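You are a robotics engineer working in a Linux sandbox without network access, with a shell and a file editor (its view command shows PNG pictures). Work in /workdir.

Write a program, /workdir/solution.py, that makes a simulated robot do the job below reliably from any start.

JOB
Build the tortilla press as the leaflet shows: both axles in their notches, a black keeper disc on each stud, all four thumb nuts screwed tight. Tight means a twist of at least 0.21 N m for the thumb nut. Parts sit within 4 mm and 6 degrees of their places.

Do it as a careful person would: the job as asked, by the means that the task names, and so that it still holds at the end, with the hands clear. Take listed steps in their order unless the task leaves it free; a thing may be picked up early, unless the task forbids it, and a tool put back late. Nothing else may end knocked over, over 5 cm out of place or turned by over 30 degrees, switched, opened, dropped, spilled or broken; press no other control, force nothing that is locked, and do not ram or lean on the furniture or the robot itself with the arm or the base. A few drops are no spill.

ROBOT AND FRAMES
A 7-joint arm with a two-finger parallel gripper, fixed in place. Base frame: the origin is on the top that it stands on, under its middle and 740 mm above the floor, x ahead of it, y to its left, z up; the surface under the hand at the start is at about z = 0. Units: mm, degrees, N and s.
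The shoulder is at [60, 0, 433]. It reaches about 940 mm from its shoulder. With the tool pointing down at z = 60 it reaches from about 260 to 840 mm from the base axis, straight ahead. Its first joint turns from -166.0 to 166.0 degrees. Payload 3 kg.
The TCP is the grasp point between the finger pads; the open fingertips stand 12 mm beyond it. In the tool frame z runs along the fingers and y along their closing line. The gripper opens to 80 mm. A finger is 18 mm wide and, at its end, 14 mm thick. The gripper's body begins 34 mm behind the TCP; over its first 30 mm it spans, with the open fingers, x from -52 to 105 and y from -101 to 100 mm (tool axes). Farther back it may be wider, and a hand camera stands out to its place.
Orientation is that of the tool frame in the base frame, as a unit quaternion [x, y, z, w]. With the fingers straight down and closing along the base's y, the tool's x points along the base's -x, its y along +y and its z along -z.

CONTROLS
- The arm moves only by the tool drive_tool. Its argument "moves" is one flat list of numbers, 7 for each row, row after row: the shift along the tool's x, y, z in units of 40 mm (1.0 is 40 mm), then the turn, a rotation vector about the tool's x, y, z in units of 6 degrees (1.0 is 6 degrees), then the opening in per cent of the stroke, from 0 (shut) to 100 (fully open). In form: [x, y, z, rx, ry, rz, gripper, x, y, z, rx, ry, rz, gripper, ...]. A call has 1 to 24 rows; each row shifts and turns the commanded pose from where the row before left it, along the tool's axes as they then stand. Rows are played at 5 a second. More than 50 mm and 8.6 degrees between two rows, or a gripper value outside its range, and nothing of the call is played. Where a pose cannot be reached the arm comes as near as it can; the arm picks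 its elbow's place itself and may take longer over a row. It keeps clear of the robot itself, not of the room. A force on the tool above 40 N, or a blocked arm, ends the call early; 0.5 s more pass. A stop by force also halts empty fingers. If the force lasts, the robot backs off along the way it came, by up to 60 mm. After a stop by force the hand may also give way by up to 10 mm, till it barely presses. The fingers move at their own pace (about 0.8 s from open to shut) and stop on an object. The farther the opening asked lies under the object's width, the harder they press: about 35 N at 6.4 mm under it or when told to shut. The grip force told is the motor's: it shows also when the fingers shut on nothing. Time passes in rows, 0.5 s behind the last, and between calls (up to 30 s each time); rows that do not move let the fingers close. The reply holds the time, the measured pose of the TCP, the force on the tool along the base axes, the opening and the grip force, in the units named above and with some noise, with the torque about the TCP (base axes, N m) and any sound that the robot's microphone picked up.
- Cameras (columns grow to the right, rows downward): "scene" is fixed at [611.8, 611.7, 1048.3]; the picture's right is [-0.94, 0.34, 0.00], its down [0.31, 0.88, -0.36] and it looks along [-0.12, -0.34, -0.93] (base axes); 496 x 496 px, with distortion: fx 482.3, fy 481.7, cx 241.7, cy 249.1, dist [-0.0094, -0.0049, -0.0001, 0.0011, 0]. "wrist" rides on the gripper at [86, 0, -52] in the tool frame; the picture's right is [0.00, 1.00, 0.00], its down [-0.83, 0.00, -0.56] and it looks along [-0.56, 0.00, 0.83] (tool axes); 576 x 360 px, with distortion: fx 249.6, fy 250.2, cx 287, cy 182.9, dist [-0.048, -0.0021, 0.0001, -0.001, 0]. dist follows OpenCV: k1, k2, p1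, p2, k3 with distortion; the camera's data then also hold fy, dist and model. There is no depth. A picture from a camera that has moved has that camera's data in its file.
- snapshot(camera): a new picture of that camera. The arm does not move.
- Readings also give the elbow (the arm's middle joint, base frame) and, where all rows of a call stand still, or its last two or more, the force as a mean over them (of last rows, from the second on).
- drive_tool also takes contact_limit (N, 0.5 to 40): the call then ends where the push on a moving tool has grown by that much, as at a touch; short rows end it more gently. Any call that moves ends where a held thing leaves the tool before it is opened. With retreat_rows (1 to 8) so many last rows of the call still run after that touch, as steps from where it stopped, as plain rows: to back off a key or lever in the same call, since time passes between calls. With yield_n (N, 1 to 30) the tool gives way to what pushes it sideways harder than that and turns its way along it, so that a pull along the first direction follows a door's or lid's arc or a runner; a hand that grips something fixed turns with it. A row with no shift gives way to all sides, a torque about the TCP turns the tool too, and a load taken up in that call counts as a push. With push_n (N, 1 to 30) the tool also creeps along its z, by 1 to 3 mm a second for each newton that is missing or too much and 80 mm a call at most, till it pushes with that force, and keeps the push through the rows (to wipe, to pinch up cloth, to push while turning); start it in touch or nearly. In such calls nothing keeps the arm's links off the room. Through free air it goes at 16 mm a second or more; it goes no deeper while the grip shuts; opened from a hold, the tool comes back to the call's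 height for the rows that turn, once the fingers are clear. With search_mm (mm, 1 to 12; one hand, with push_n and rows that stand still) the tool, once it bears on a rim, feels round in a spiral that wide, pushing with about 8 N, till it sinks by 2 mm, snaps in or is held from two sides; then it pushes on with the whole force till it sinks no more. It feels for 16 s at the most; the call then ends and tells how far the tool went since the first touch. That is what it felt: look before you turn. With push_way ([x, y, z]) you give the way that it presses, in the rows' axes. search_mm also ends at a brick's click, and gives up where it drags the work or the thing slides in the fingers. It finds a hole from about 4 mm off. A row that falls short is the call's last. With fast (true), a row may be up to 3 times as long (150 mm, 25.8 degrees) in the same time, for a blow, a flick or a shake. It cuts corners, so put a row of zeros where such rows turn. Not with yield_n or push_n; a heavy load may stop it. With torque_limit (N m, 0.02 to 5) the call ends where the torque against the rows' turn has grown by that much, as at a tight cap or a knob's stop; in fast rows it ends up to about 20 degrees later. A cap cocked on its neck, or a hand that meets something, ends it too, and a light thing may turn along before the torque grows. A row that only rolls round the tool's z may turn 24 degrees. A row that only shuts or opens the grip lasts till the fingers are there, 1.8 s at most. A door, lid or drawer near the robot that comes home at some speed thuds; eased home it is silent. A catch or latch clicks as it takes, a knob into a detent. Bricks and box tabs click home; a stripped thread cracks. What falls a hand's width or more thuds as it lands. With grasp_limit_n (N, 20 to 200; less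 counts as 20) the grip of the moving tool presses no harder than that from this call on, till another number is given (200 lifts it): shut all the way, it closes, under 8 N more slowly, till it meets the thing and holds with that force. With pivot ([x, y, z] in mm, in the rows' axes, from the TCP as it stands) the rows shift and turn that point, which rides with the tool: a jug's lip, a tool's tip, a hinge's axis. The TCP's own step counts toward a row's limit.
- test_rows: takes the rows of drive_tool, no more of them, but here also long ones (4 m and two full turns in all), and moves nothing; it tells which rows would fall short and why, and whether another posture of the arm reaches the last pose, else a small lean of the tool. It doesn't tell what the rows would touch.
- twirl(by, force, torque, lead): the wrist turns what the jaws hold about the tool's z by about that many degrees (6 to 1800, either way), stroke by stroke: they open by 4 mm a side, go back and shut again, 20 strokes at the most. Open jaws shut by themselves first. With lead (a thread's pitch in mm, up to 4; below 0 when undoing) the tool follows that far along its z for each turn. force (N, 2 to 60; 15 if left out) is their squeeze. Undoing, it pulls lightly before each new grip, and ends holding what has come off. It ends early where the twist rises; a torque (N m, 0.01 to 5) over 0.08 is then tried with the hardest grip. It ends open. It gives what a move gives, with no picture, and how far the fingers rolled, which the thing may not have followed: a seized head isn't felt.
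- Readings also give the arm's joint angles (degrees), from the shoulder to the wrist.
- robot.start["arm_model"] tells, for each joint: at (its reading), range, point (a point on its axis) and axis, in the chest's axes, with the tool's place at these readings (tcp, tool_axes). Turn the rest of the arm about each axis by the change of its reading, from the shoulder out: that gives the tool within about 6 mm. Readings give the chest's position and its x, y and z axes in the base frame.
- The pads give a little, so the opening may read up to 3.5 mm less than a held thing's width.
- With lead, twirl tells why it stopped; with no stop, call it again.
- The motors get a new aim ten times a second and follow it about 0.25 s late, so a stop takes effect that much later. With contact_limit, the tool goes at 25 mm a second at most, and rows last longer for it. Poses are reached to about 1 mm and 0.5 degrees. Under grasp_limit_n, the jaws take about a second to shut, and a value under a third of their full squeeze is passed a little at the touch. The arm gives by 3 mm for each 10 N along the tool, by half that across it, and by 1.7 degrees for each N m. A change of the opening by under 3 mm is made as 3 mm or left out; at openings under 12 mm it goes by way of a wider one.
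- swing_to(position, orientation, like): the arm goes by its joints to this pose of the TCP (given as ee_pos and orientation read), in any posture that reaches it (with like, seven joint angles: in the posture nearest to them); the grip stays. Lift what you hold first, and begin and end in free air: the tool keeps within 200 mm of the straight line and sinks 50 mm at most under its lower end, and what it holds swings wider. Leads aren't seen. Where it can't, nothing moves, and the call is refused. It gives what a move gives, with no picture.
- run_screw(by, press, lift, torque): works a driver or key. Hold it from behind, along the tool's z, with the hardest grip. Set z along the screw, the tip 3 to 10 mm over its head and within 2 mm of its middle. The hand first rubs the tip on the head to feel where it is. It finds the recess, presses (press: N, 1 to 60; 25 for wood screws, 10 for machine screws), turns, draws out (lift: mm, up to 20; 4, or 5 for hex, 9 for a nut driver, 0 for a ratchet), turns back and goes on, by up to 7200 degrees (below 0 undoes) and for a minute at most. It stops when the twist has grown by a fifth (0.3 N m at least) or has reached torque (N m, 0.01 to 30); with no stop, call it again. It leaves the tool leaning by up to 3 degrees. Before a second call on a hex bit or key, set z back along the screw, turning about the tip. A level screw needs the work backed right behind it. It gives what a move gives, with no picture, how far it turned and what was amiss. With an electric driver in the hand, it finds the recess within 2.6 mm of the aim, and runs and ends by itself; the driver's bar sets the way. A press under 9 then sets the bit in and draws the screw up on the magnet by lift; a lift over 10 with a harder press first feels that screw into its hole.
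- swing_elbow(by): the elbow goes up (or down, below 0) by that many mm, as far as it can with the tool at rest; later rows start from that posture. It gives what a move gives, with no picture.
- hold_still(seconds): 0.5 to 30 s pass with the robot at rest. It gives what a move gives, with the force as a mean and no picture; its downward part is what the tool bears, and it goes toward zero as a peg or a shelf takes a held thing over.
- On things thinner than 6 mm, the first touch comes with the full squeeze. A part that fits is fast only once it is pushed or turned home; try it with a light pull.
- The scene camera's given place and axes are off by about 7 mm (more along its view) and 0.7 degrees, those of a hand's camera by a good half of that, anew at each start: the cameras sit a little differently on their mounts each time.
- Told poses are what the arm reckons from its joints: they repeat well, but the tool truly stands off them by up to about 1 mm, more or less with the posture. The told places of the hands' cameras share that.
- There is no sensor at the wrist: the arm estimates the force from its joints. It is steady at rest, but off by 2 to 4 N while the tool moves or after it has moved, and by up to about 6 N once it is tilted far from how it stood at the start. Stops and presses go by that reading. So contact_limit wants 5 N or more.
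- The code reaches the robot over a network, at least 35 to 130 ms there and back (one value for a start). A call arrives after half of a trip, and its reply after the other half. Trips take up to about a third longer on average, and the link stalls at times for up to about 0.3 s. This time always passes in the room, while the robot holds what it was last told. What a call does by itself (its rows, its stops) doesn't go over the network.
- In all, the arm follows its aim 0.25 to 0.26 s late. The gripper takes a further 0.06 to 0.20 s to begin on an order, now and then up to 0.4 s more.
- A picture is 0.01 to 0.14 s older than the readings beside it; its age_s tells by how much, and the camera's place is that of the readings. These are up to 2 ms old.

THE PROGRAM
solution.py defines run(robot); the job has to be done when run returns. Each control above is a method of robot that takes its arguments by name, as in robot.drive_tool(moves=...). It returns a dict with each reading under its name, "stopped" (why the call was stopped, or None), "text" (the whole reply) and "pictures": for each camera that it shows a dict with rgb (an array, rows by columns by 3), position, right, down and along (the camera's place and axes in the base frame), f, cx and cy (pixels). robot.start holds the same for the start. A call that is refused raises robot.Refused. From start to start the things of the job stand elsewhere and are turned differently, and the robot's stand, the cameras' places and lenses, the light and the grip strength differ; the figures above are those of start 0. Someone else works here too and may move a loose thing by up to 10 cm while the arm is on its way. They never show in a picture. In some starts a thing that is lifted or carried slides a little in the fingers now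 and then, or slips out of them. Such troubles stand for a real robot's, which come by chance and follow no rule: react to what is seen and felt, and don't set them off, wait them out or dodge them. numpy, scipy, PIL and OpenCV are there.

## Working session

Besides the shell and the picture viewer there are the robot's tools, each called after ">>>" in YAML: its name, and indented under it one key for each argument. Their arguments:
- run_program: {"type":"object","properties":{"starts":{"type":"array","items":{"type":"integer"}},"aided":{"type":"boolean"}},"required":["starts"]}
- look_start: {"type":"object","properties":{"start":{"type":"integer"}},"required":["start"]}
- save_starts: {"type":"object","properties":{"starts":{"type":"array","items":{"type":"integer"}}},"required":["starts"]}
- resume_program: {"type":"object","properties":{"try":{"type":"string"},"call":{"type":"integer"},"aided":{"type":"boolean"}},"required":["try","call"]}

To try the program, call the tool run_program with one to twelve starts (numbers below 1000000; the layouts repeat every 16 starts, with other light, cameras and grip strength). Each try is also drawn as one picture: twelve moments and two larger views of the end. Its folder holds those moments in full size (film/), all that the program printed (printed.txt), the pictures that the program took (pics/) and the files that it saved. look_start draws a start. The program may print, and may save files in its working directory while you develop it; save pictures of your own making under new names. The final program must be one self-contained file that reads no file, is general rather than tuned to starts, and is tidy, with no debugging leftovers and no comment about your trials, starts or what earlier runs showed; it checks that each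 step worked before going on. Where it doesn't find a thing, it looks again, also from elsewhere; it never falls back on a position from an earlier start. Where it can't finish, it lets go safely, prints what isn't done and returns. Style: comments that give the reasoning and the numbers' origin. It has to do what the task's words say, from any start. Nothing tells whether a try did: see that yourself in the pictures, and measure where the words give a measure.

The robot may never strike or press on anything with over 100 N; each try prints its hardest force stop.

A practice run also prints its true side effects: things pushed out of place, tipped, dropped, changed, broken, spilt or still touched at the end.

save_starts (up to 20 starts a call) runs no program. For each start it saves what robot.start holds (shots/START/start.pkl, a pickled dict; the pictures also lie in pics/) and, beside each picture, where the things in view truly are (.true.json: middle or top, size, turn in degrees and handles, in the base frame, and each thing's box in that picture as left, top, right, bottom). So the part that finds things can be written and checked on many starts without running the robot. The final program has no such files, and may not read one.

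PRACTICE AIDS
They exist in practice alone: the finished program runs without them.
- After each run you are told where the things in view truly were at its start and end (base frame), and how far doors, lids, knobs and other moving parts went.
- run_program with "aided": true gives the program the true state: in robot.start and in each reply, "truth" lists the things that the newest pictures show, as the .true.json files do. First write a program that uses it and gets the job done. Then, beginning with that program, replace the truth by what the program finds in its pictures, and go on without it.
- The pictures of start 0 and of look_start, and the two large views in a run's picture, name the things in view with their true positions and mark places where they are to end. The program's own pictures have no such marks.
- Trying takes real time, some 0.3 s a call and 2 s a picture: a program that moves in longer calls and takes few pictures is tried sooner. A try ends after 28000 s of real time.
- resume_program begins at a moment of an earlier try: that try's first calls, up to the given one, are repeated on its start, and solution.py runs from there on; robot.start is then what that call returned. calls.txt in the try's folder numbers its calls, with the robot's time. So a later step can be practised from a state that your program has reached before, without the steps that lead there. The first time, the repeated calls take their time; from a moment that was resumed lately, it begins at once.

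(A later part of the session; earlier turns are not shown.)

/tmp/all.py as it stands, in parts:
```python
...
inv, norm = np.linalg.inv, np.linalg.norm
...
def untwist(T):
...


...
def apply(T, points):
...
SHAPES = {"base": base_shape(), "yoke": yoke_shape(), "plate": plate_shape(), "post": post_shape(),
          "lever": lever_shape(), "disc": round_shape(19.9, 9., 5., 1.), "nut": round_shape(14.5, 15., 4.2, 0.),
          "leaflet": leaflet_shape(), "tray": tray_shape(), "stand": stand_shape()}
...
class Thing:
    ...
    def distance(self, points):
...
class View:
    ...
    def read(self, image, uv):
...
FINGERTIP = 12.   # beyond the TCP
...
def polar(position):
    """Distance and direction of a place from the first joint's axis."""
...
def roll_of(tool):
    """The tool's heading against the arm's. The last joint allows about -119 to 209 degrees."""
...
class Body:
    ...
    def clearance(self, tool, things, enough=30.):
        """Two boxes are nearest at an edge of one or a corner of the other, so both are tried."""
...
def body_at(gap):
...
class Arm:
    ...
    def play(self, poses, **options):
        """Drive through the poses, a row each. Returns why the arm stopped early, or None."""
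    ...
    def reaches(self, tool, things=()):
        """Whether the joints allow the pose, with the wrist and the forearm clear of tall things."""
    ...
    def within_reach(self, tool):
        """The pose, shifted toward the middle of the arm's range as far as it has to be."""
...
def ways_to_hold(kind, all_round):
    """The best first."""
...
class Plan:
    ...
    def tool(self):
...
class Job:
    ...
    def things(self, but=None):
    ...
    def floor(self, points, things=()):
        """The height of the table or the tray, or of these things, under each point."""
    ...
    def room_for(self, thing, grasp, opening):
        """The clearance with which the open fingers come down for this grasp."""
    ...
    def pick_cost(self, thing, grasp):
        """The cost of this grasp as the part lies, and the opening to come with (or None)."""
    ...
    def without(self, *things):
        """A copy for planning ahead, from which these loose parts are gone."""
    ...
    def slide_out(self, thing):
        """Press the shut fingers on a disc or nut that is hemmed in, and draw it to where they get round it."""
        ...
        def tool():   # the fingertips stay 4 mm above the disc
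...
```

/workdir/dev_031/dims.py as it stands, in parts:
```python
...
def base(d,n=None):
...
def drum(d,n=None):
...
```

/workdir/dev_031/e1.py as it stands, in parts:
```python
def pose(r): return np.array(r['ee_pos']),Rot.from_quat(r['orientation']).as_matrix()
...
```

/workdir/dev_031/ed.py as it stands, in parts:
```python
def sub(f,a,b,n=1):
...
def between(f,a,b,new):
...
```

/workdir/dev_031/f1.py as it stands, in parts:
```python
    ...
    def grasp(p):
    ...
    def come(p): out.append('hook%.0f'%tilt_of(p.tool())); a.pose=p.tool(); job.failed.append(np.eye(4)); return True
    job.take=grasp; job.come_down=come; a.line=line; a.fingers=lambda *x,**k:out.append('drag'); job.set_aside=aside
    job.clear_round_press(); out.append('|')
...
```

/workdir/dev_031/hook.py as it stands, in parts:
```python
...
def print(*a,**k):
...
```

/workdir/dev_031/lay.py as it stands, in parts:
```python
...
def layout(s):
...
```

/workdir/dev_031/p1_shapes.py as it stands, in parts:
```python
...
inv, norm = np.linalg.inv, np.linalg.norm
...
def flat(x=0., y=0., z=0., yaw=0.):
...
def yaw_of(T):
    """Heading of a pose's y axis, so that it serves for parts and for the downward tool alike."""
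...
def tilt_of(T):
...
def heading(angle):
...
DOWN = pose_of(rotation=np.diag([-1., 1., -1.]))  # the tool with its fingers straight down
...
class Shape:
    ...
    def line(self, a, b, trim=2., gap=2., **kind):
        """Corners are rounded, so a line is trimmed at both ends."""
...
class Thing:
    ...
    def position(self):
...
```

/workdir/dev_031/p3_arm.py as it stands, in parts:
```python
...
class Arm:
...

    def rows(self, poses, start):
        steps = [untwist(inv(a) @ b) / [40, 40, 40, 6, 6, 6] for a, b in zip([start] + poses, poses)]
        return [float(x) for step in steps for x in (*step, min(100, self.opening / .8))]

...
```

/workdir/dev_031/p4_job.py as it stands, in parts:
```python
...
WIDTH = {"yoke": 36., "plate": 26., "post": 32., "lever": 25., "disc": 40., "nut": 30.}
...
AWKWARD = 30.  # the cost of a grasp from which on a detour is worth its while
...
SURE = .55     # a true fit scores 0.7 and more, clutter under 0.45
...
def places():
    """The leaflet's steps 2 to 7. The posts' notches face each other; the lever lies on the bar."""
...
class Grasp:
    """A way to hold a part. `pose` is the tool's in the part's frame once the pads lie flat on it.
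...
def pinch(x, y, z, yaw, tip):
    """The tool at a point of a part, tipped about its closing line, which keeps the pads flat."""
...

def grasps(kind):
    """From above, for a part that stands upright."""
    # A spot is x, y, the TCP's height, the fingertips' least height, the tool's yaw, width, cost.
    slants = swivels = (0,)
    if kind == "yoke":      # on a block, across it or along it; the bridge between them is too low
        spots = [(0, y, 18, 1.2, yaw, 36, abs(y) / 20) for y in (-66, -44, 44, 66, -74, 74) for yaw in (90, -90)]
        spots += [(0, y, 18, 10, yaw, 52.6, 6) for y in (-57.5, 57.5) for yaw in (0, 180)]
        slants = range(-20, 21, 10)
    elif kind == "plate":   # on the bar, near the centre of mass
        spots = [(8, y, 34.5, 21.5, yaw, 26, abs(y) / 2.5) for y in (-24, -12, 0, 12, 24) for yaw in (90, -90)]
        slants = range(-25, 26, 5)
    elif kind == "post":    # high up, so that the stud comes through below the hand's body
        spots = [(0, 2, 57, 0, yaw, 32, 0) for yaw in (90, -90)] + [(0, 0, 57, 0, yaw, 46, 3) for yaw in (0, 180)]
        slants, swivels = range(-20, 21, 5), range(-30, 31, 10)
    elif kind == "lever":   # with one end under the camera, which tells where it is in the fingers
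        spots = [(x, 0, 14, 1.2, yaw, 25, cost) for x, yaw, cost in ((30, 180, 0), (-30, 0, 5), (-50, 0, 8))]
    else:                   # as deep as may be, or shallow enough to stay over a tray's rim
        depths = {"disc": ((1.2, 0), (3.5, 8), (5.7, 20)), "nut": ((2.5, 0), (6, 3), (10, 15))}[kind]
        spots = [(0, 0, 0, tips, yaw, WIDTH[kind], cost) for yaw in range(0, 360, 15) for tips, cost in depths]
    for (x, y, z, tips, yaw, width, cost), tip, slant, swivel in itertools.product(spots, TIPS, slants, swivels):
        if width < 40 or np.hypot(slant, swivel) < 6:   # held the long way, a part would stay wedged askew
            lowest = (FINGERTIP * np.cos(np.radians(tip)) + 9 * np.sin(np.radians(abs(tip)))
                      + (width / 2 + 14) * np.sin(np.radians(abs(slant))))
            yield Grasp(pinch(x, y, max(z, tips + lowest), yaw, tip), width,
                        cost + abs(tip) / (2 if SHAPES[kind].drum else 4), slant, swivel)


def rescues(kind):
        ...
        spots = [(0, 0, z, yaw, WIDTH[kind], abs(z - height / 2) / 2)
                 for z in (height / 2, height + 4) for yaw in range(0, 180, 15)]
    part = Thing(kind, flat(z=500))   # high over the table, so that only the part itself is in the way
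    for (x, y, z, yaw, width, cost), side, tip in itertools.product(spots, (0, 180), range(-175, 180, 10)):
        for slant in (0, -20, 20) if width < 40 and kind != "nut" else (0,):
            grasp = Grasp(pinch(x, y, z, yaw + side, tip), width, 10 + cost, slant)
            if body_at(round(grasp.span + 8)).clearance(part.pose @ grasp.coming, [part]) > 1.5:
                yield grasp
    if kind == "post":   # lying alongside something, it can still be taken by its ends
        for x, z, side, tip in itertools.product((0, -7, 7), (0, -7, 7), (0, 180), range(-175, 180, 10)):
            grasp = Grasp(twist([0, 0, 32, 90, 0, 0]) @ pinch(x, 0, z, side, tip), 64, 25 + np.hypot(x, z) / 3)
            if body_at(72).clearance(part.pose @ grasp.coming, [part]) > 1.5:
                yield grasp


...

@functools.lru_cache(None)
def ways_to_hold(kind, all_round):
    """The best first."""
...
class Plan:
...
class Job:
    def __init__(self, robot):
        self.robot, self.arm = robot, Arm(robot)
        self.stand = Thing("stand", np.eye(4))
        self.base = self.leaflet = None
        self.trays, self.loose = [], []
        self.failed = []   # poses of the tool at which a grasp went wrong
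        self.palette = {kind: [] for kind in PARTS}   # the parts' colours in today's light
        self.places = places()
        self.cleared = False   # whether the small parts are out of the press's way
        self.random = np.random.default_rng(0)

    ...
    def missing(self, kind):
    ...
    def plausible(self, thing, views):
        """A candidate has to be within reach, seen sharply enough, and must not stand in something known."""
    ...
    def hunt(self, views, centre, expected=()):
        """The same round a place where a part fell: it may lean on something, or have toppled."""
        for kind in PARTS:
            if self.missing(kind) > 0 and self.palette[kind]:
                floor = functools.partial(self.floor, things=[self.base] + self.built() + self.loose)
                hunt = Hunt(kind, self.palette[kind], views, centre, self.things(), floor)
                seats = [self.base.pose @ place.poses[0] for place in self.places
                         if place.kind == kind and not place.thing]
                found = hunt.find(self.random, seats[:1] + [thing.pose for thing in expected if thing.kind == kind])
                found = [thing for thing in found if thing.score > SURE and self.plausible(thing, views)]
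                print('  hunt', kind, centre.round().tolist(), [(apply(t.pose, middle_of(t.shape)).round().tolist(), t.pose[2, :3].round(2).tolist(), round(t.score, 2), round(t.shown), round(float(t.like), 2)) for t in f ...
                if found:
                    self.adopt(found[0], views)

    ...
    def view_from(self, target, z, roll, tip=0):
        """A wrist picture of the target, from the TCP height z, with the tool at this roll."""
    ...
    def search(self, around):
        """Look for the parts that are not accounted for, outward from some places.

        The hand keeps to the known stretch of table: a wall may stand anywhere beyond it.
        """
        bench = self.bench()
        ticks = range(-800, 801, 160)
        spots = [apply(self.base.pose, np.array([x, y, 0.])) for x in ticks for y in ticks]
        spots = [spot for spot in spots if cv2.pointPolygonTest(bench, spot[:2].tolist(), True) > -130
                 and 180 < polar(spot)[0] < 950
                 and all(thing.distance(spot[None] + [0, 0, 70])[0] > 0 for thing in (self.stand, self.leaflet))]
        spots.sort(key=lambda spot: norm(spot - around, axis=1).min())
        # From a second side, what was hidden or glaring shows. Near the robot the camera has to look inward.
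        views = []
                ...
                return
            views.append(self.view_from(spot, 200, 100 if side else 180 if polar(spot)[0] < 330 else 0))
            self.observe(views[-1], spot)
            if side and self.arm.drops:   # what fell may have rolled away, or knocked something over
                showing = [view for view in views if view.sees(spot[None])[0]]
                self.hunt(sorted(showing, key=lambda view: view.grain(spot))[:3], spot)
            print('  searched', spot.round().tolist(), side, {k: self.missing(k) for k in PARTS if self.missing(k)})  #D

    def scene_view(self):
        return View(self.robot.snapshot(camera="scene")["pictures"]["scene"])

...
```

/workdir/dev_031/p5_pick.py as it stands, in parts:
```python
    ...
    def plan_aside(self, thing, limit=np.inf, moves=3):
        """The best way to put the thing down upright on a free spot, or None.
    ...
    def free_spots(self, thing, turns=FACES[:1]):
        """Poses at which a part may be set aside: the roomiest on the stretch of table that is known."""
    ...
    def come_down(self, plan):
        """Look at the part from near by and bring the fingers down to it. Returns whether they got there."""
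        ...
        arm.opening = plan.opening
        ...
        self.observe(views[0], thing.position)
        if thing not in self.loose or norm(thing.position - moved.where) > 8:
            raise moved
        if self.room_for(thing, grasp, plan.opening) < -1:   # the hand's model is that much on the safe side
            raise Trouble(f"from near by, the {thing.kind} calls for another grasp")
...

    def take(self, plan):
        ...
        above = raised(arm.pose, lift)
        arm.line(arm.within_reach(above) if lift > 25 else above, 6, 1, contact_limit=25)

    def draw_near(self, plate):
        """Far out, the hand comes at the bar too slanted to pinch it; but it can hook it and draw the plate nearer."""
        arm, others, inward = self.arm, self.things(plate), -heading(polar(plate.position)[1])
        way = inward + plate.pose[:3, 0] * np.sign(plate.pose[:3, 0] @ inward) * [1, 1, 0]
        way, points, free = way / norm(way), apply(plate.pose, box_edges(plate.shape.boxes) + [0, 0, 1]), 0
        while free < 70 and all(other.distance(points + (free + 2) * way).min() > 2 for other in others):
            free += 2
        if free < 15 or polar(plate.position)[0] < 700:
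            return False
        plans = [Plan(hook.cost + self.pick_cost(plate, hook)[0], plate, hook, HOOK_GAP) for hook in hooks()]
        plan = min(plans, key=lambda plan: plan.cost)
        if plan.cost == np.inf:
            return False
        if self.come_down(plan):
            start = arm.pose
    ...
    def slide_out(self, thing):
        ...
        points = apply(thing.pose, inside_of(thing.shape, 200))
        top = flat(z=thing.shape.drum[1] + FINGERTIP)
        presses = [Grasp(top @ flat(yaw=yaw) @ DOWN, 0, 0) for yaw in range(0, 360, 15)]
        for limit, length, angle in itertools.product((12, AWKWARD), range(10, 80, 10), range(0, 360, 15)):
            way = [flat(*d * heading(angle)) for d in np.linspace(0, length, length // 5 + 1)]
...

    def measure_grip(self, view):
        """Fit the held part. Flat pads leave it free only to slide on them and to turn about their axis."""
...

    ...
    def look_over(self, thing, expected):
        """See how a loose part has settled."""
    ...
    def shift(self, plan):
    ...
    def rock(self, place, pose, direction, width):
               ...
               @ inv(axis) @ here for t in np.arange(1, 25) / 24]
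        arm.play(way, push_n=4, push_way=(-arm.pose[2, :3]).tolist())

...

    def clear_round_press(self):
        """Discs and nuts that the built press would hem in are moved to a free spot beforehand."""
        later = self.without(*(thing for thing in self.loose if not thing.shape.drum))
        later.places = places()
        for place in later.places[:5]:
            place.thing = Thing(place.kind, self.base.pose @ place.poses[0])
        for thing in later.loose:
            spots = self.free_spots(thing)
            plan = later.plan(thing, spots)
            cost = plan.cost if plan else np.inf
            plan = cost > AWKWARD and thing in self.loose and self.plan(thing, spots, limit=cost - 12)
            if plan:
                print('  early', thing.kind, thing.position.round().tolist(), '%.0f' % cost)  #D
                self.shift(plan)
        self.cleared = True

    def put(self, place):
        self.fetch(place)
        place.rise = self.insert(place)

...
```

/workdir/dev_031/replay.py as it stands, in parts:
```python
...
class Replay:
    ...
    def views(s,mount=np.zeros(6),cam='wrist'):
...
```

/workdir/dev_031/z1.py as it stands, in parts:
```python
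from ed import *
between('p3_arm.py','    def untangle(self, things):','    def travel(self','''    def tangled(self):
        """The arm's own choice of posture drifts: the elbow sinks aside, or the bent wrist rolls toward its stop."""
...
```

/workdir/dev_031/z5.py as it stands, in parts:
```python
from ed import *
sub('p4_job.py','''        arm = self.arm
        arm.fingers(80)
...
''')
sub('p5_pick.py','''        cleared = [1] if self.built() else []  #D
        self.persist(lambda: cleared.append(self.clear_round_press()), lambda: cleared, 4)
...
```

View /tmp/a.png

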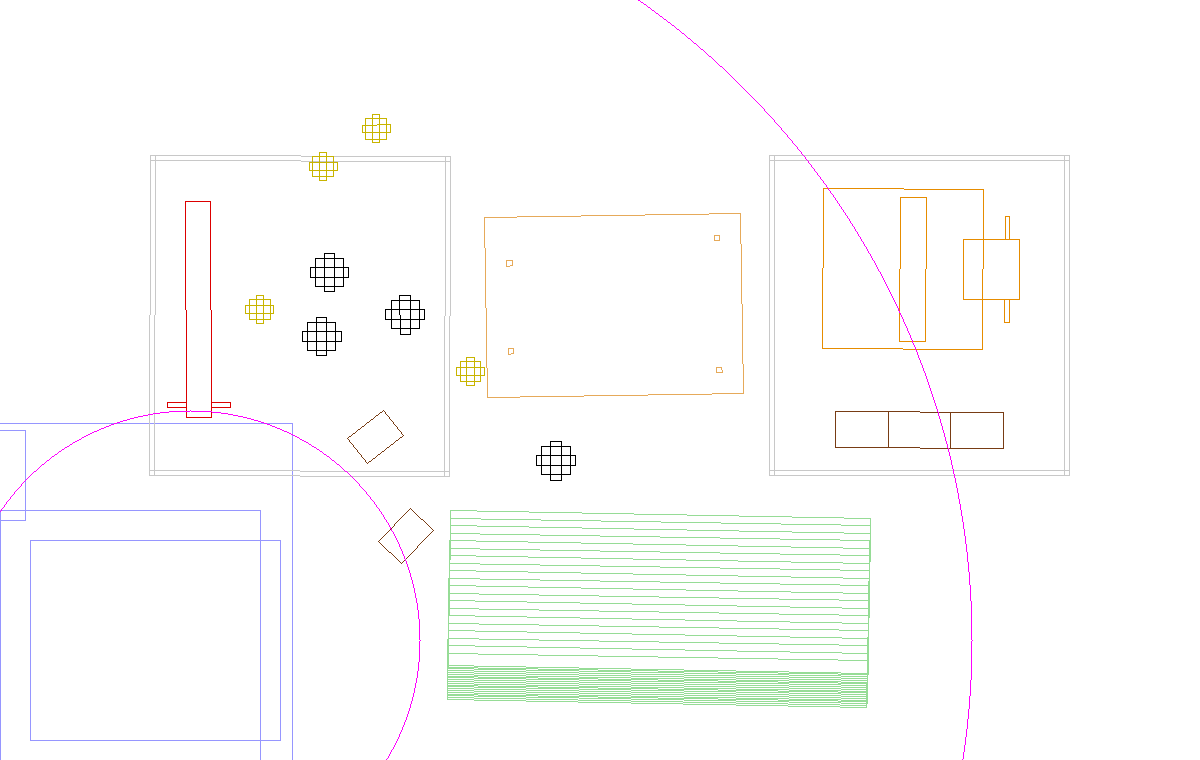

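```bash
cd /workdir/dev; export OMP_NUM_THREADS=1 OPENBLAS_NUM_THREADS=1; cat > a3.py <<'E'
from lay import *
_mark=lambda j:0
job=layout(4)
for t in job.loose:
    if tilt_of(t.pose)<5 or t.kind=='lever': t.pose=flat(*t.position[:2],job.floor(t.position[None])[0],yaw_of(t.pose))
nut=min(job.loose,key=lambda t:norm(t.position-[340,269,0]))
print(nut.pose.round(2))
J=job.without(*[t for t in job.loose if t is not nut])
for g in ways_to_hold('nut',False):
    T=nut.pose@g.pose
    if abs(T[1,1])>.9 and g.cost<16 and abs(g.cost-tilt_of(T)/2)<.1:
        print(round(g.cost),round(roll_of(T)),T[:3,2].round(2),T[2,3].round(1),[ (o.kind,round(body_at(40).clearance(T,[o]),1)) for o in J.things(nut) if body_at(40).clearance(T,[o])<10],round(J.room_for(nut,g,40),1),J.arm.reaches(T,J.things(nut)),J.pick_cost(nut,g))
E
python a3.py; grep -n "def base_shape" -A25 p1_shapes.py; grep -n "STUD" p1_shapes.py
```

```text
[[  1.   -0.    0.  340. ]
 [  0.    1.    0.  269.1]
 [  0.    0.    1.    0. ]
 [  0.    0.    0.    1. ]]
0 -44 [ 0.  0. -1.] 14.5 [('base', np.float64(-1.8))] -2.7 True (inf, None)
0 -29 [ 0.  0. -1.] 14.5 [('base', np.float64(-0.7)), ('tray', np.float64(3.0))] -10.9 True (inf, None)
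0 121 [ 0.  0. -1.] 14.5 [('base', np.float64(-5.9)), ('tray', np.float64(3.3))] -5.9 True (inf, None)
0 136 [ 0.  0. -1.] 14.5 [('base', np.float64(-0.2))] -0.7 True (inf, None)
0 151 [ 0.  0. -1.] 14.5 [('base', np.float64(-0.7)), ('tray', np.float64(3.0))] -9.4 True (inf, None)
0 -59 [ 0.  0. -1.] 14.5 [('base', np.float64(-5.9)), ('tray', np.float64(3.3))] -5.9 True (inf, None)
5 -44 [ 0.2  0.  -1. ] 15.9 [('base', np.float64(-2.2))] -2.2 False (inf, None)
5 -44 [-0.2 -0.  -1. ] 15.9 [('base', np.float64(-2.2)), ('tray', np.float64(9.5))] -2.2 True (inf, None)
5 -29 [ 0.2  0.1 -1. ] 15.9 [('base', np.float64(-2.2)), ('tray', np.float64(4.3))] -2.2 False (inf, None)
5 -29 [-0.2 -0.1 -1. ] 15.9 [('base', np.float64(-5.8)), ('tray', np.float64(1.1))] -5.8 True (inf, None)
5 121 [-0.2  0.  -1. ] 15.9 [('base', np.float64(-7.9)), ('tray', np.float64(1.4))] -7.9 True (inf, None)
5 121 [ 0.2 -0.  -1. ] 15.9 [('base', np.float64(-4.4)), ('tray', np.float64(4.6))] -4.4 True (inf, None)
5 136 [-0.2 -0.  -1. ] 15.9 [('base', np.float64(-2.2)), ('tray', np.float64(9.5))] -2.2 True (inf, None)
5 136 [ 0.2  0.  -1. ] 15.9 [('base', np.float64(-0.7))] -0.7 True (inf, None)
5 151 [-0.2 -0.1 -1. ] 15.9 [('base', np.float64(-5.8)), ('tray', np.float64(1.1))] -5.8 True (inf, None)
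5 151 [ 0.2  0.1 -1. ] 15.9 [('base', np.float64(-7.5)), ('tray', np.float64(4.3))] -7.5 True (inf, None)
5 -59 [ 0.2 -0.  -1. ] 15.9 [('base', np.float64(-4.4)), ('tray', np.float64(4.6))] -4.4 False (inf, None)
5 -59 [-0.2  0.  -1. ] 15.9 [('base', np.float64(-7.9)), ('tray', np.float64(1.4))] -7.9 True (inf, None)
10 -44 [ 0.3  0.  -0.9] 16.9 [('base', np.float64(3.7))] 3.7 False (inf, None)
10 -44 [-0.3 -0.  -0.9] 16.9 [('base', np.float64(-4.0)), ('tray', np.float64(7.9))] -4.0 True (inf, None)
10 -29 [ 0.3  0.1 -0.9] 16.9 [('base', np.float64(-1.4)), ('tray', np.float64(5.0))] -1.4 False (inf, None)
10 -29 [-0.3 -0.1 -0.9] 16.9 [('base', np.float64(-12.4)), ('tray', np.float64(-0.4))] -12.4 True (inf, None)
10 121 [-0.3  0.1 -0.9] 16.9 [('base', np.float64(-10.0)), ('tray', np.float64(-0.2))] -10.0 True (inf, None)
10 121 [ 0.3 -0.1 -0.9] 16.9 [('base', np.float64(-4.6)), ('tray', np.float64(5.3))] -4.6 True (inf, None)
10 136 [-0.3 -0.  -0.9] 16.9 [('base', np.float64(-10.0)), ('tray', np.float64(7.9))] -10.0 True (inf, None)
10 136 [ 0.3  0.  -0.9] 16.9 [('base', np.float64(-0.7))] -0.7 True (inf, None)
10 151 [-0.3 -0.1 -0.9] 16.9 [('base', np.float64(-12.4)), ('tray', np.float64(-0.4))] -12.4 True (inf, None)
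10 151 [ 0.3  0.1 -0.9] 16.9 [('base', np.float64(-3.1)), ('tray', np.float64(5.0))] -3.1 True (inf, None)
10 -59 [ 0.3 -0.1 -0.9] 16.9 [('base', np.float64(-4.6)), ('tray', np.float64(5.3))] -4.6 False (inf, None)
10 -59 [-0.3  0.1 -0.9] 16.9 [('base', np.float64(-9.6)), ('tray', np.float64(-0.2))] -9.6 True (inf, None)
15 -44 [ 0.5  0.  -0.9] 17.4 [('stand', np.float64(2.5)), ('base', np.float64(2.5)), ('leaflet', np.float64(2.5)), ('tray', np.float64(2.5)), ('tray', np.float64(2.5))] 2.5 False (inf, None)
15 -44 [-0.5 -0.  -0.9] 17.4 [('base', np.float64(-7.5)), ('tray', np.float64(7.1))] -7.5 True (inf, None)
15 -29 [ 0.5  0.1 -0.9] 17.4 [('stand', np.float64(2.5)), ('base', np.float64(-2.6)), ('leaflet', np.float64(2.5)), ('tray', np.float64(2.5)), ('tray', np.float64(2.5))] -2.6 False (inf, None)
15 -29 [-0.5 -0.1 -0.9] 17.4 [('base', np.float64(-13.1)), ('tray', np.float64(2.1))] -13.1 True (inf, None)
15 121 [-0.5  0.1 -0.9] 17.4 [('stand', np.float64(2.5)), ('base', np.float64(-15.9)), ('leaflet', np.float64(2.5)), ('tray', np.float64(2.5)), ('tray', np.float64(2.4))] -15.9 True (inf, None)
15 121 [ 0.5 -0.1 -0.9] 17.4 [('base', np.float64(-5.8)), ('tray', np.float64(5.8))] -5.8 True (inf, None)
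15 136 [-0.5 -0.  -0.9] 17.4 [('stand', np.float64(2.5)), ('base', np.float64(-16.4)), ('leaflet', np.float64(2.5)), ('tray', np.float64(2.5)), ('tray', np.float64(2.5))] -16.4 True (inf, None)
15 136 [ 0.5  0.  -0.9] 17.4 [('base', np.float64(-0.7))] -0.7 True (inf, None)
15 151 [-0.5 -0.1 -0.9] 17.4 [('stand', np.float64(2.5)), ('base', np.float64(-16.4)), ('leaflet', np.float64(2.5)), ('tray', np.float64(2.5)), ('tray', np.float64(2.1))] -16.4 True (inf, None)
15 151 [ 0.5  0.1 -0.9] 17.4 [('base', np.float64(-5.0)), ('tray', np.float64(5.5))] -5.0 True (inf, None)
15 -59 [ 0.5 -0.1 -0.9] 17.4 [('stand', np.float64(2.5)), ('base', np.float64(-5.8)), ('leaflet', np.float64(2.5)), ('tray', np.float64(2.5)), ('tray', np.float64(2.5))] -5.8 False (inf, None)
15 -59 [-0.5  0.1 -0.9] 17.4 [('base', np.float64(-10.9)), ('tray', np.float64(2.4))] -10.9 True (inf, None)
178:def base_shape():
179-    s = Shape()
180-    s.block(-128, 128, -90, 90, 0, BASE_TOP, 1, foot=False, gap=4)
181-    for r in (71.7, 50.8):
182-        s.ring(0, 0, BASE_TOP, r, gap=4, groove=True, search=True)
183-    for side in (-1, 1):
184-        s.rect(87.4, 120.6, side * 13.4, side * 60.6, BASE_TOP, trim=3, gap=3, search=True)
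185-    for (x, y), top in STUD_TOP.items():
186-        s.rod([x, y, BASE_TOP], [x, y, top], 3.8, trim=3, gap=3)
187-        s.ring(x, y, top, 3.)
188-    s.face = np.array([[x, y, BASE_TOP] for x in (-120, -90, 0, 84) for y in (-85, 85)])
189-    return s
190-
191-
192-def yoke_shape():
193-    s = Shape()
194-    for side in (-1, 1):
195-        inner, outer, notch = side * 31.2, side * 83.8, side * 55
196-        s.path([(4.5, inner), (18, inner), (18, outer), (-18, outer), (-18, inner), (-4.5, inner)],
197-               26, trim=1.5, search=True)
198-        s.path([(-4.5, inner), (-4.5, notch), (4.5, notch), (4.5, inner)], 26, trim=1.5, search=True)
199-        s.ring(0, side * 66, 26, 4.5, search=True, weight=2.)
200-        s.ring(0, side * 66, 0, 4.5)
201-        s.line([side * 18, -31, 8], [side * 18, 31, 8], gap=3)
202-        for x, (y, z) in itertools.product((-17.7, 17.7), ((inner, 8), (outer, 0))):
203-            s.line([x, y, z], [x, y, 26], gap=4, weight=.5)
172:TALL_STUDS = [(104., -44.), (104., 44.)]      # up to z = 117, in the posts' pockets
173:SHORT_STUDS = [(-104., -66.), (-104., 66.)]   # up to z = 83, for the yoke
174:STUD_TOP = {**dict.fromkeys(TALL_STUDS, 117.), **dict.fromkeys(SHORT_STUDS, 83.)}
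185:    for (x, y), top in STUD_TOP.items():
```

```bash
cd /workdir/dev; cat ed.py; cat > b1.py <<'E'
from ed import *
sub('p4_job.py','''        spots = [(0, 0, 0, tips, yaw, WIDTH[kind], cost) for yaw in range(0, 360, 15) for tips, cost in depths]
''','''        spots = [(0, 0, 0, tips, yaw, WIDTH[kind], cost) for yaw in range(0, 360, 15) for tips, cost in depths]
        spots += [(*(x * heading(yaw))[:2], 0, depths[0][0], yaw, WIDTH[kind], 7)   # off the pads' middle, for room
                  for yaw in range(0, 360, 15) for x in (-4, 4)]
''')
sub('p4_job.py','''        self.palette = {kind''','''        self.phantoms = []   # places where a part that seemed to have fallen there was not to be seen from near by
        self.palette = {kind''')
sub('p4_job.py','''                found = [thing for thing in found if thing.score > SURE and self.plausible(thing, views)]
''','''                found = [thing for thing in found if thing.score > SURE and self.plausible(thing, views)
                         and sum(norm(thing.position - phantom) < 40 for phantom in self.phantoms) < 2]
''')
sub('p4_job.py','''            views.append(self.view_from(spot, 200, 100 if side else 180 if polar(spot)[0] < 330 else 0))
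''','''            try:
                views.append(self.view_from(spot, 200, 100 if side else 180 if polar(spot)[0] < 330 else 0))
            except Trouble:   # the pictures of the spots round it overlap
                continue
''')
sub('p4_job.py','''if self.missing(k)})  #D

''','''if self.missing(k)})  #D
        self.phantoms.clear()   # with nothing found elsewhere, they deserve another look

''')
sub('p5_pick.py','''        if thing not in self.loose or norm(thing.position - moved.where) > 8:
''','''        if thing not in self.loose or norm(thing.position - moved.where) > 8:
            self.phantoms += [moved.where] if thing.witnesses and thing not in self.loose else []
''')
sub('p5_pick.py','''        arm.line(arm.within_reach(above) if lift > 25 else above, 6, 1, contact_limit=25)
''','''        arm.line(arm.within_reach(above) if lift > 25 else above, 6, 1, contact_limit=25)
        self.bring_in()

    def bring_in(self):
        """Beyond the trays the table may end at once, so a part from there is brought in before it goes up."""
        arm, bench, things = self.arm, self.bench(), self.things()
        here, body = arm.pose[:2, 3], arm.body()

        def depth(spot):
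            return cv2.pointPolygonTest(bench, spot.tolist(), True)

        if depth(here) < 0:
            inward = max((heading(a) for a in range(0, 360, 15)), key=lambda way: depth(here + 10 * way[:2]))
            way = [flat(*d * inward) @ arm.pose for d in range(20, 101, 20)]
            arm.play(list(itertools.takewhile(lambda T: body.clearance(T, things) > 12 and arm.reaches(T, things), way)))
''')
sub('p5_pick.py','''        top = flat(z=thing.shape.drum[1] + FINGERTIP)
        presses = [Grasp(top @ flat(yaw=yaw) @ DOWN, 0, 0) for yaw in range(0, 360, 15)]
''','''        # A leaning hand presses with its fingertips' edge, 9 mm off their middle.
        presses = [Grasp(pinch(0, 0, thing.shape.drum[1], yaw, tip) @ flat(9 * np.sign(tip), 0, -FINGERTIP), 0, abs(tip))
                   for tip in (0, -15, 15, -30, 30) for yaw in range(0, 360, 15)]
''')
E
python b1.py; grep -n "def heading" -A3 p1_shapes.py; grep -n "^DOWN" p1_shapes.py
```

```text
def sub(f,a,b,n=1):
    s=open(f).read(); assert s.count(a)==n,(f,a[:60],s.count(a)); open(f,'w').write(s.replace(a,b))
def between(f,a,b,new):
    s=open(f).read(); assert s.count(a)==1,(a,s.count(a)); i=s.index(a); j=s.index(b,i+len(a)); open(f,'w').write(s[:i]+new+s[j:])
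66:def heading(angle):
67-    return np.array([np.cos(np.radians(angle)), np.sin(np.radians(angle)), 0.])
68-
69-
70:DOWN = pose_of(rotation=np.diag([-1., 1., -1.]))  # the tool with its fingers straight down
```

```bash
cd /workdir/dev; export OMP_NUM_THREADS=1 OPENBLAS_NUM_THREADS=1; cat > b2.py <<'E'
from ed import *
between('p5_pick.py','''        # A leaning hand presses with''','''    def measure_grip(''','''        presses = sorted((Plan(press.cost + self.pick_cost(thing, press)[0], thing, press, 0)
                          for press in pressings(thing.shape.drum[1])), key=lambda plan: plan.cost)
        presses = [plan for plan in presses if plan.cost < np.inf]
        for limit, length, angle in itertools.product((12, AWKWARD), range(10, 80, 10), range(0, 360, 15)):
            way = [flat(*d * heading(angle)) for d in np.linspace(0, length, length // 5 + 1)]
            moved = [Thing(thing.kind, step @ thing.pose) for step in way]
            foot = moved[-1].position + [8 * heading(a) for a in range(0, 360, 90)]
            if (not presses or (abs(self.floor(foot, props) - thing.position[2]) > 2.5).any()
                    or any(other.distance(apply(step, points)).min() < 0 for step in way[1:] for other in others)
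                    or not later.plan(moved[-1], spots, limit=limit)):
                continue
            for plan in presses:
                if all(later.room_for(there, plan.grasp, 0) > 1 for there in moved[::-1]):
                    print('  slide', thing.kind, length, angle, '%.1f' % plan.cost)  #D
                    if self.come_down(plan):
                        arm.play([arm.pose] * 3, push_n=10, push_way=arm.downward())
                        arm.line(way[-1] @ arm.pose, 2, push_n=10, push_way=arm.downward())
                    arm.line(arm.pose @ flat(z=-30), 8)
                    self.look_over(thing, moved[-1])
                    return True
        return False

''')
sub('p4_job.py','''@functools.lru_cache(None)
def ways_to_hold''','''def pressings(height):
    """The shut fingers on the middle of a round part. Leaning, they touch with an edge, 9 mm off their middle."""
    for tip, yaw in itertools.product((0, -15, 15, -30, 30), range(0, 360, 15)):
        yield Grasp(pinch(0, 0, height, yaw, tip) @ flat(9 * np.sign(tip), 0, -FINGERTIP), 0, abs(tip) / 2)


@functools.lru_cache(None)
def ways_to_hold''')
sub('p5_pick.py','push_way=(-arm.pose[2, :3]).tolist()','push_way=arm.downward()',2)
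sub('p3_arm.py','''    def rows(self, poses, start):''','''    def downward(self):
        """Straight down, in the tool's axes."""
        return (-self.pose[2, :3]).tolist()

    def rows(self, poses, start):''')
between('p5_pick.py','''    def clear_round_press(self):''','''    def put(self, place):''','''    def clear_round_press(self):
        """Discs and nuts that the built press would hem in are moved to a free spot beforehand."""
        for thing in [thing for thing in self.loose if thing.shape.drum]:
            later, toward = self.without(*(other for other in self.loose if not other.shape.drum)), thing.position
            toward = (toward - self.base.position) * [1, 1, 0]
            later.base = Thing("base", flat(*3 * toward / norm(toward)) @ self.base.pose)   # building shifts it so far
            later.places = places()
            for place in later.places[:5]:
                place.thing = Thing(place.kind, later.base.pose @ place.poses[0])
            spots = self.free_spots(thing)
            plan = later.plan(thing, spots)
            cost = plan.cost if plan else np.inf
            plan = cost > AWKWARD and thing in self.loose and self.plan(thing, spots, limit=cost - 12)
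            if plan:
                print('  early', thing.kind, thing.position.round().tolist(), '%.0f' % cost)  #D
                self.shift(plan)
        self.cleared = True

''')
sub('p5_pick.py','''            later, toward = self.without(*(other for other in self.loose if not other.shape.drum)), thing.position
            toward = (toward - self.base.position) * [1, 1, 0]
''','''            later = self.without(*(other for other in self.loose if not other.shape.drum))
            toward = (thing.position - self.base.position) * [1, 1, 0]
''')
E
python b2.py; cat common.py | head -20; sed -i 's/job.take=grasp;/job.take=grasp;/' f1.py; (timeout 550 python f1.py 0 1 2 3 4 5 6 7 > /tmp/f1a.txt 2>&1 &) ; timeout 500 python f1.py 8 9 10 11 12 13 14 15; sleep 25; cat /tmp/f1a.txt
```

```text
import sys,os,pickle,json,glob,time
sys.path.insert(0,'/workdir/dev')
from sheet import *
_SRC=''.join(open(f).read() for f in sorted(glob.glob('/workdir/dev/p[0-9]_*.py')))
open('/tmp/all.py','w').write(_SRC); exec(compile(_SRC,'/tmp/all.py','exec'))
np.set_printoptions(suppress=True,precision=1,linewidth=160)
def truth(s):
    th=json.load(open(f'/workdir/shots/{s}/pics/000_scene.true.json'))['things']+json.load(open(f'/workdir/shots/{s}/pics/000_wrist.true.json'))['things']
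    out=[]
    for t in th:
        k=t['name'].split()[-1]
        if k in SHAPES and not any(o.kind==k and norm(o.position[:2]-t['centre'][:2])<1 for o in out): out.append(Thing(k,flat(*t['centre'][:2],t['foot_top_z'][0],t['yaw'])))
    return out
def overlay(view,things,scale=1,mask=False,others=()):
    im=cv2.resize(view.rgb,None,fx=scale,fy=scale,interpolation=cv2.INTER_CUBIC)
    if mask:
        m=cv2.resize(view.free,None,fx=scale,fy=scale,interpolation=0); cv2.drawContours(im,cv2.findContours(m,cv2.RETR_LIST,1)[0],-1,(255,0,255),1)
    for t in things:
        i,uv,n,st=view.edges(t,[o for o in list(things)+list(others) if o is not t],1.5)
        p=view.project(apply(t.pose,t.shape.outline(apply(inv(t.pose),view.eye))[0][i]))
8 | yoke12t10L hook22 plate1 post4 post8t10 lever9 disc5 disc5 disc3 disc3 nut6 nut6 nut6 nut8 23s
9 | yoke13t20L hook18 plate3s5 post3 post4 lever10 disc4 disc4 disc2 disc18(c5) nut6 nut6 nut8 nut22 41s
10 | yoke10t10L plate12t30s-5 post3 post15s20 lever1 disc4 disc4 disc11(c5) disc15(c5)t10 nut6 nut6 nut11t10 nut14(c5) 26s
  early disc [407.0, 241.0, 0.0] inf
11 disc20(c2)t10 ->[166, 479] | yoke16t10s-10 hook28 plate5s10 post7L post9s-10 lever2 disc4 disc4 disc2 disc2 nut6 nut8 nut16t20 nut26(c4) 47s
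12 | yoke13t20L plate14t30 post3 post18s-20 lever10t30 disc4 disc4 disc8t10 disc15(c6)t10 nut6 nut6 nut6 nut8 23s
13 | yoke8L plate5t10s5 post3 post7t20 lever10 disc4 disc5 disc4 disc8t10 nut6 nut6 nut8 nut14(c5) 17s
14 | yoke7L hook27 plate6s10 post4 post10t20 lever8t30 disc5 disc5 disc3 disc8t10 nut6 nut6 nut6 nut6 31s
15 | yoke8L plate6t20 post4 post12L lever10 disc4 disc4 disc2 disc4 nut6 nut6 nut8 nut18(c3) 19s
0 | yoke8L plate8t10s10 post3 post5t10 lever10 disc4 disc4 disc2 disc12(c4) nut6 nut6 nut6 nut6 18s
1 | yoke8L plate10t20s-10 post3 post4 lever1 disc4 disc4 disc2 disc7t10 nut6 nut6 nut10 nut12 16s
2 | yoke8L hook32 plate8t10s10 post3 post4 lever10 disc4 disc4 disc3 disc3 nut6 nut6 nut8 nut12 25s
3 | yoke8L hook27 plate8t10s10 post6t10 post3 lever9t30 disc4 disc4 disc2 disc22(c2) nut6 nut6 nut8 nut18(c3) 43s
4 | yoke9L plate8t10s10 post3 post26(c2)t10s5L ->[147, 412] post3 lever10t30 disc4 disc4 disc2 disc19(c3)t10 nut6 nut6 nut15 nut32(c1)t45 ->[155, 316] nut6 42s
5 | yoke8L hook36 plate5s10 post3 post7t10 lever10 disc4 disc4 disc3 disc8t10 nut6 nut6 nut6 nut7 29s
6 | yoke8L hook31 plate3s5 post3 post12L lever9t30 disc4 disc4 disc2 disc3 nut6 nut6 nut6 nut27t40 33s
7 | yoke8L plate8t20s5 post7L post13w20 lever2 disc4 disc4 disc2 disc7 nut6 nut6 nut6 nut8 19s
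```

```bash
cd /workdir/dev; export OMP_NUM_THREADS=1 OPENBLAS_NUM_THREADS=1; cat > a4.py <<'E'
from lay import *
_mark=lambda j:0
def state(late,dx=0):
    job=layout(4)
    for t in job.loose:
        if tilt_of(t.pose)<5 or t.kind=='lever': t.pose=flat(*t.position[:2],job.floor(t.position[None])[0],yaw_of(t.pose))
    nut=min(job.loose,key=lambda t:norm(t.position-[340,269,0]))
    job.base.pose=flat(dx)@job.base.pose
    if late:
        job.loose=[nut]
        for p in job.places[:12]: p.thing=Thing(p.kind,job.base.pose@p.poses[0])
    return job,nut
for late,dx in ((0,0),(1,0),(1,-2)):
    job,nut=state(late,dx); t0=time.time()
    def come(p): print('   press',untwist(p.grasp.pose@inv(DOWN)).round().tolist(),'roll',round(roll_of(p.tool())),p.tool()[:3,2].round(2),job.room_for(nut,p.grasp,0)); return False
    job.come_down=come; job.arm.line=lambda *a,**k:0; job.look_over=lambda t,m:print('   to',m.position.round())
    print(late,dx,job.slide_out(nut),round(time.time()-t0,1))
E
python a4.py
```

```text
0 0 False 0.4
1 0 False 0.4
1 -2 False 0.4
```

```bash
cd /workdir/dev; export OMP_NUM_THREADS=1 OPENBLAS_NUM_THREADS=1; cat > a5.py <<'E'
exec(open('a4.py').read().split('for late,dx in')[0])
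for late,dx in ((0,0),(1,-2)):
    job,nut=state(late,dx)
    res=[]
    for p in pressings(nut.shape.drum[1]):
        T=nut.pose@p.pose
        res.append((round(job.room_for(nut,p,0),1),round(job.room_for(nut,p,6),1),round(roll_of(T)),T[:3,2].round(2).tolist(),job.arm.reaches(T,job.things(nut)),job.pick_cost(nut,p)))
    for r in sorted(res,key=lambda r:-r[0])[:14]: print(r)
    print(nut.shape.drum)
E
python a5.py
```

```text
(np.float64(1.0), np.float64(0.9), -44, [0.5, 0.0, -0.87], False, (inf, None))
(np.float64(-0.4), np.float64(-1.1), 121, [0.0, 0.0, -1.0], True, (inf, None))
(np.float64(-0.4), np.float64(-1.1), -59, [0.0, 0.0, -1.0], True, (inf, None))
(np.float64(-0.6), np.float64(-0.6), 136, [0.5, 0.0, -0.87], True, (inf, None))
(np.float64(-0.7), np.float64(-0.7), 136, [0.0, 0.0, -1.0], True, (inf, None))
(np.float64(-0.8), np.float64(-0.9), 137, [0.26, 0.0, -0.97], True, (inf, None))
(np.float64(-1.1), np.float64(-2.4), 16, [0.0, 0.0, -1.0], True, (inf, None))
(np.float64(-1.1), np.float64(-2.0), 31, [0.0, 0.0, -1.0], True, (inf, None))
(np.float64(-1.1), np.float64(-2.4), 196, [0.0, 0.0, -1.0], False, (inf, None))
(np.float64(-1.1), np.float64(-2.0), 211, [0.0, 0.0, -1.0], False, (inf, None))
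(np.float64(-2.0), np.float64(-2.9), -59, [0.48, -0.13, -0.87], False, (inf, None))
(np.float64(-2.0), np.float64(-2.9), 121, [0.48, -0.13, -0.87], True, (inf, None))
(np.float64(-2.2), np.float64(-4.3), 31, [0.07, 0.25, -0.97], True, (inf, None))
(np.float64(-2.2), np.float64(-2.2), 46, [-0.0, 0.26, -0.97], True, (inf, None))
(14.5, 15.0)
(np.float64(-1.0), np.float64(-1.1), 136, [0.5, 0.0, -0.87], True, (inf, None))
(np.float64(-2.8), np.float64(-2.9), 137, [0.26, 0.0, -0.97], True, (inf, None))
(np.float64(-3.7), np.float64(-3.7), -44, [0.5, 0.0, -0.87], False, (inf, None))
(np.float64(-3.8), np.float64(-4.5), -29, [0.48, 0.13, -0.87], False, (inf, None))
(np.float64(-3.8), np.float64(-4.5), 151, [0.48, 0.13, -0.87], True, (inf, None))
(np.float64(-4.5), np.float64(-5.8), 31, [0.13, 0.48, -0.87], True, (inf, None))
(np.float64(-4.5), np.float64(-4.5), 46, [-0.0, 0.5, -0.87], True, (inf, None))
(np.float64(-4.5), np.float64(-5.8), 211, [0.13, 0.48, -0.87], False, (inf, None))
(np.float64(-4.5), np.float64(-4.5), -134, [-0.0, 0.5, -0.87], False, (inf, None))
(np.float64(-4.9), np.float64(-6.3), 211, [0.07, 0.25, -0.97], False, (inf, None))
(np.float64(-5.2), np.float64(-7.8), 16, [0.25, 0.43, -0.87], False, (inf, None))
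(np.float64(-5.2), np.float64(-7.8), 196, [0.25, 0.43, -0.87], False, (inf, None))
(np.float64(-5.7), np.float64(-7.1), -14, [0.43, 0.25, -0.87], False, (inf, None))
(np.float64(-5.7), np.float64(-7.1), 166, [0.43, 0.25, -0.87], False, (inf, None))
(14.5, 15.0)
```

```bash
cd /workdir/dev; export OMP_NUM_THREADS=1 OPENBLAS_NUM_THREADS=1; cat > a6.py <<'E'
exec(open('a4.py').read().split('for late,dx in')[0])
rng=np.random.default_rng(0)
def mk(v):
    yaw,tip,slant,x,tips=v
    low=FINGERTIP*np.cos(np.radians(tip))+9*np.sin(np.radians(abs(tip)))+29*np.sin(np.radians(abs(slant)))
    return Grasp(pinch(*(x*heading(yaw))[:2],tips+low,yaw,tip),30,0,slant)
lo,hi=np.array([-180,-62,-10,-5,2]),np.array([180,62,10,5,9])
for late,dx in ((0,0),(1,0),(1,-2)):
    job,nut=state(late,dx); t0=time.time()
    def f(v):
        g=mk(v); r=job.room_for(nut,g,round(g.span+6))
        return r-(20*(not job.arm.reaches(nut.pose@g.coming,job.things(nut))) if r>-6 else 0)
    P=rng.uniform(lo,hi,(1500,5)); F=np.array([f(v) for v in P])
    for k in np.argsort(-F)[:6]:
        v,b=P[k],F[k]
        for i in range(200):
            w=np.clip(v+rng.normal(size=5)*[5,6,3,1.5,1.5]*(1 if i<100 else .4),lo,hi); c=f(w)
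            if c>b: v,b=w,c
        print(late,dx,v.round(1),round(b,1),round(roll_of(nut.pose@mk(v).coming)))
    print(time.time()-t0)
E
python a6.py
```

```text
0 0 [180.    7.2   9.5   3.7   6.6] 9.8 136
0 0 [ -2.8  -4.6 -10.   -2.4   2.7] 7.1 -46
0 0 [ -3.3  -5.2 -10.   -2.9   2.7] 7.4 -47
0 0 [180.    4.9  10.    2.9   3.3] 9.7 136
0 0 [ -3.4  -4.7 -10.   -3.4   5.4] 7.5 -47
0 0 [-180.     4.9    8.8    3.2    9. ] 9.9 136
12.840531349182129
1 0 [177.8  43.2   4.2   5.    4.4] 6.9 135
1 0 [176.3  37.1   7.5   5.    5.4] 7.3 135
1 0 [-180.    41.4    1.2    5.     8.9] 7.1 136
1 0 [179.   44.1   2.7   5.    2.4] 6.9 136
1 0 [-180.    45.6    1.5    5.     3.8] 6.8 136
1 0 [-180.    42.     1.5    5.     7.9] 7.0 136
12.649539232254028
1 -2 [175.8  27.   10.    5.    8.6] 6.0 134
1 -2 [176.8  31.7   7.9   4.8   6. ] 5.5 135
1 -2 [-180.    29.9    6.     5.     8.4] 4.9 137
1 -2 [176.5  27.   10.    5.    9. ] 6.2 135
1 -2 [ 92.6 -34.1  -1.8   3.5   2.6] -0.0 49
1 -2 [ 87.6 -46.5   4.4  -2.5   3.7] -0.0 42
11.05601954460144
```

```bash
cd /workdir/dev; export OMP_NUM_THREADS=1 OPENBLAS_NUM_THREADS=1; cat > b3.py <<'E'
from ed import *
sub('p4_job.py','''def grasps(kind):
''','''def tips_below(width, tip, slant):
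    """How far a fingertip's lowest corner lies under the TCP; a finger is 18 mm wide and 14 mm thick."""
    tip, slant = np.radians([abs(tip), abs(slant)])
    return FINGERTIP * np.cos(tip) + 9 * np.sin(tip) + (width / 2 + 14) * np.sin(slant)


def grasps(kind):
''')
sub('p4_job.py','''            lowest = (FINGERTIP * np.cos(np.radians(tip)) + 9 * np.sin(np.radians(abs(tip)))
                      + (width / 2 + 14) * np.sin(np.radians(abs(slant))))
            yield Grasp(pinch(x, y, max(z, tips + lowest), yaw, tip), width,
''','''            yield Grasp(pinch(x, y, max(z, tips + tips_below(width, tip, slant)), yaw, tip), width,
''')
sub('p4_job.py','''    if kind == "post":   # lying alongside''','''    if part.shape.drum:   # in a narrow gap every degree counts, so the steps are filled in at random
        low, high = [0, -55, -5, -5, 1.5], [360, 55, 5, 5, height - 5]
        for yaw, tip, slant, x, tips in np.random.default_rng(0).uniform(low, high, (4000, 5)):
            tool = pinch(*(x * heading(yaw))[:2], tips + tips_below(WIDTH[kind], tip, slant), yaw, tip)
            yield Grasp(tool, WIDTH[kind], 10 + abs(x) / 2 + 8 * tips / height + abs(tip) / 8, slant)
    if kind == "post":   # lying alongside''')
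sub('p5_pick.py','''            spots = self.free_spots(thing)
            plan = later.plan(thing, spots)
            cost = plan.cost if plan else np.inf
            plan = cost > AWKWARD and thing in self.loose and self.plan(thing, spots, limit=cost - 12)
''','''            plan = later.plan(thing, self.free_spots(thing))
            cost = plan.cost if plan else np.inf
            plan = cost > AWKWARD and thing in self.loose and self.plan_aside(thing, cost - 12)
''')
E
python b3.py; cat > a7.py <<'E'
exec(open('a4.py').read().split('for late,dx in')[0])
print(SHAPES['disc'].drum)
for late,dx in ((0,0),(0,-1),(1,0),(1,-2),(1,-3)):
  for dy in (0,1.5,-1.5):
    job,nut=state(late,dx); t0=time.time(); nut.pose=flat(0,dy)@nut.pose
    p=job.plan_aside(nut)
    print(late,dx,dy,p and (round(p.cost),round(p.grasp.cost),round(tilt_of(p.tool())),round(p.grasp.slant),p.grasp.pose[:3,3].round(1),p.opening,round(job.room_for(nut,p.grasp,p.opening),1)),round(time.time()-t0,1))
E
python a7.py
```

```text
(19.9, 9.0)
0 0 0 (24, 15, 11, 5, array([-1.8,  0.2, 17.3]), 42, np.float64(4.6)) 12.4
0 0 1.5 (24, 15, 11, 5, array([-1.8,  0.2, 17.3]), 42, np.float64(4.6)) 11.2
0 0 -1.5 (18, 0, 0, 0, array([ 0. ,  0. , 14.5]), 40, np.float64(0.8)) 1.0
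0 -1 0 (26, 15, 11, 5, array([-1.8,  0.2, 17.3]), 42, np.float64(3.6)) 11.3
0 -1 1.5 (26, 15, 11, 5, array([-1.8,  0.2, 17.3]), 42, np.float64(3.6)) 10.5
0 -1 -1.5 (18, 0, 0, 0, array([ 0. ,  0. , 14.5]), 40, np.float64(0.8)) 1.0
1 0 0 (50, 35, 40, 0, array([ 0.,  0., 25.]), 40, np.float64(1.7)) 1.9
1 0 1.5 (50, 35, 40, 0, array([ 0.,  0., 25.]), 40, np.float64(1.7)) 1.9
1 0 -1.5 (38, 20, 40, 0, array([ 0. ,  0. , 17.5]), 40, np.float64(0.8)) 2.0
1 -2 0 (36, 21, 47, 4, array([-3.4, -0.3, 19. ]), 42, np.float64(3.0)) 13.2
1 -2 1.5 (36, 21, 47, 4, array([-3.4, -0.3, 19. ]), 42, np.float64(3.0)) 12.5
1 -2 -1.5 (45, 27, 40, 0, array([-4. ,  0. , 17.5]), 40, np.float64(0.8)) 1.8
1 -3 0 (38, 21, 47, 4, array([-3.4, -0.3, 19. ]), 42, np.float64(2.0)) 12.7
1 -3 1.5 (38, 21, 47, 4, array([-3.4, -0.3, 19. ]), 42, np.float64(2.0)) 12.7
1 -3 -1.5 (45, 27, 40, 0, array([-4. ,  0. , 17.5]), 40, np.float64(0.8)) 1.9
```

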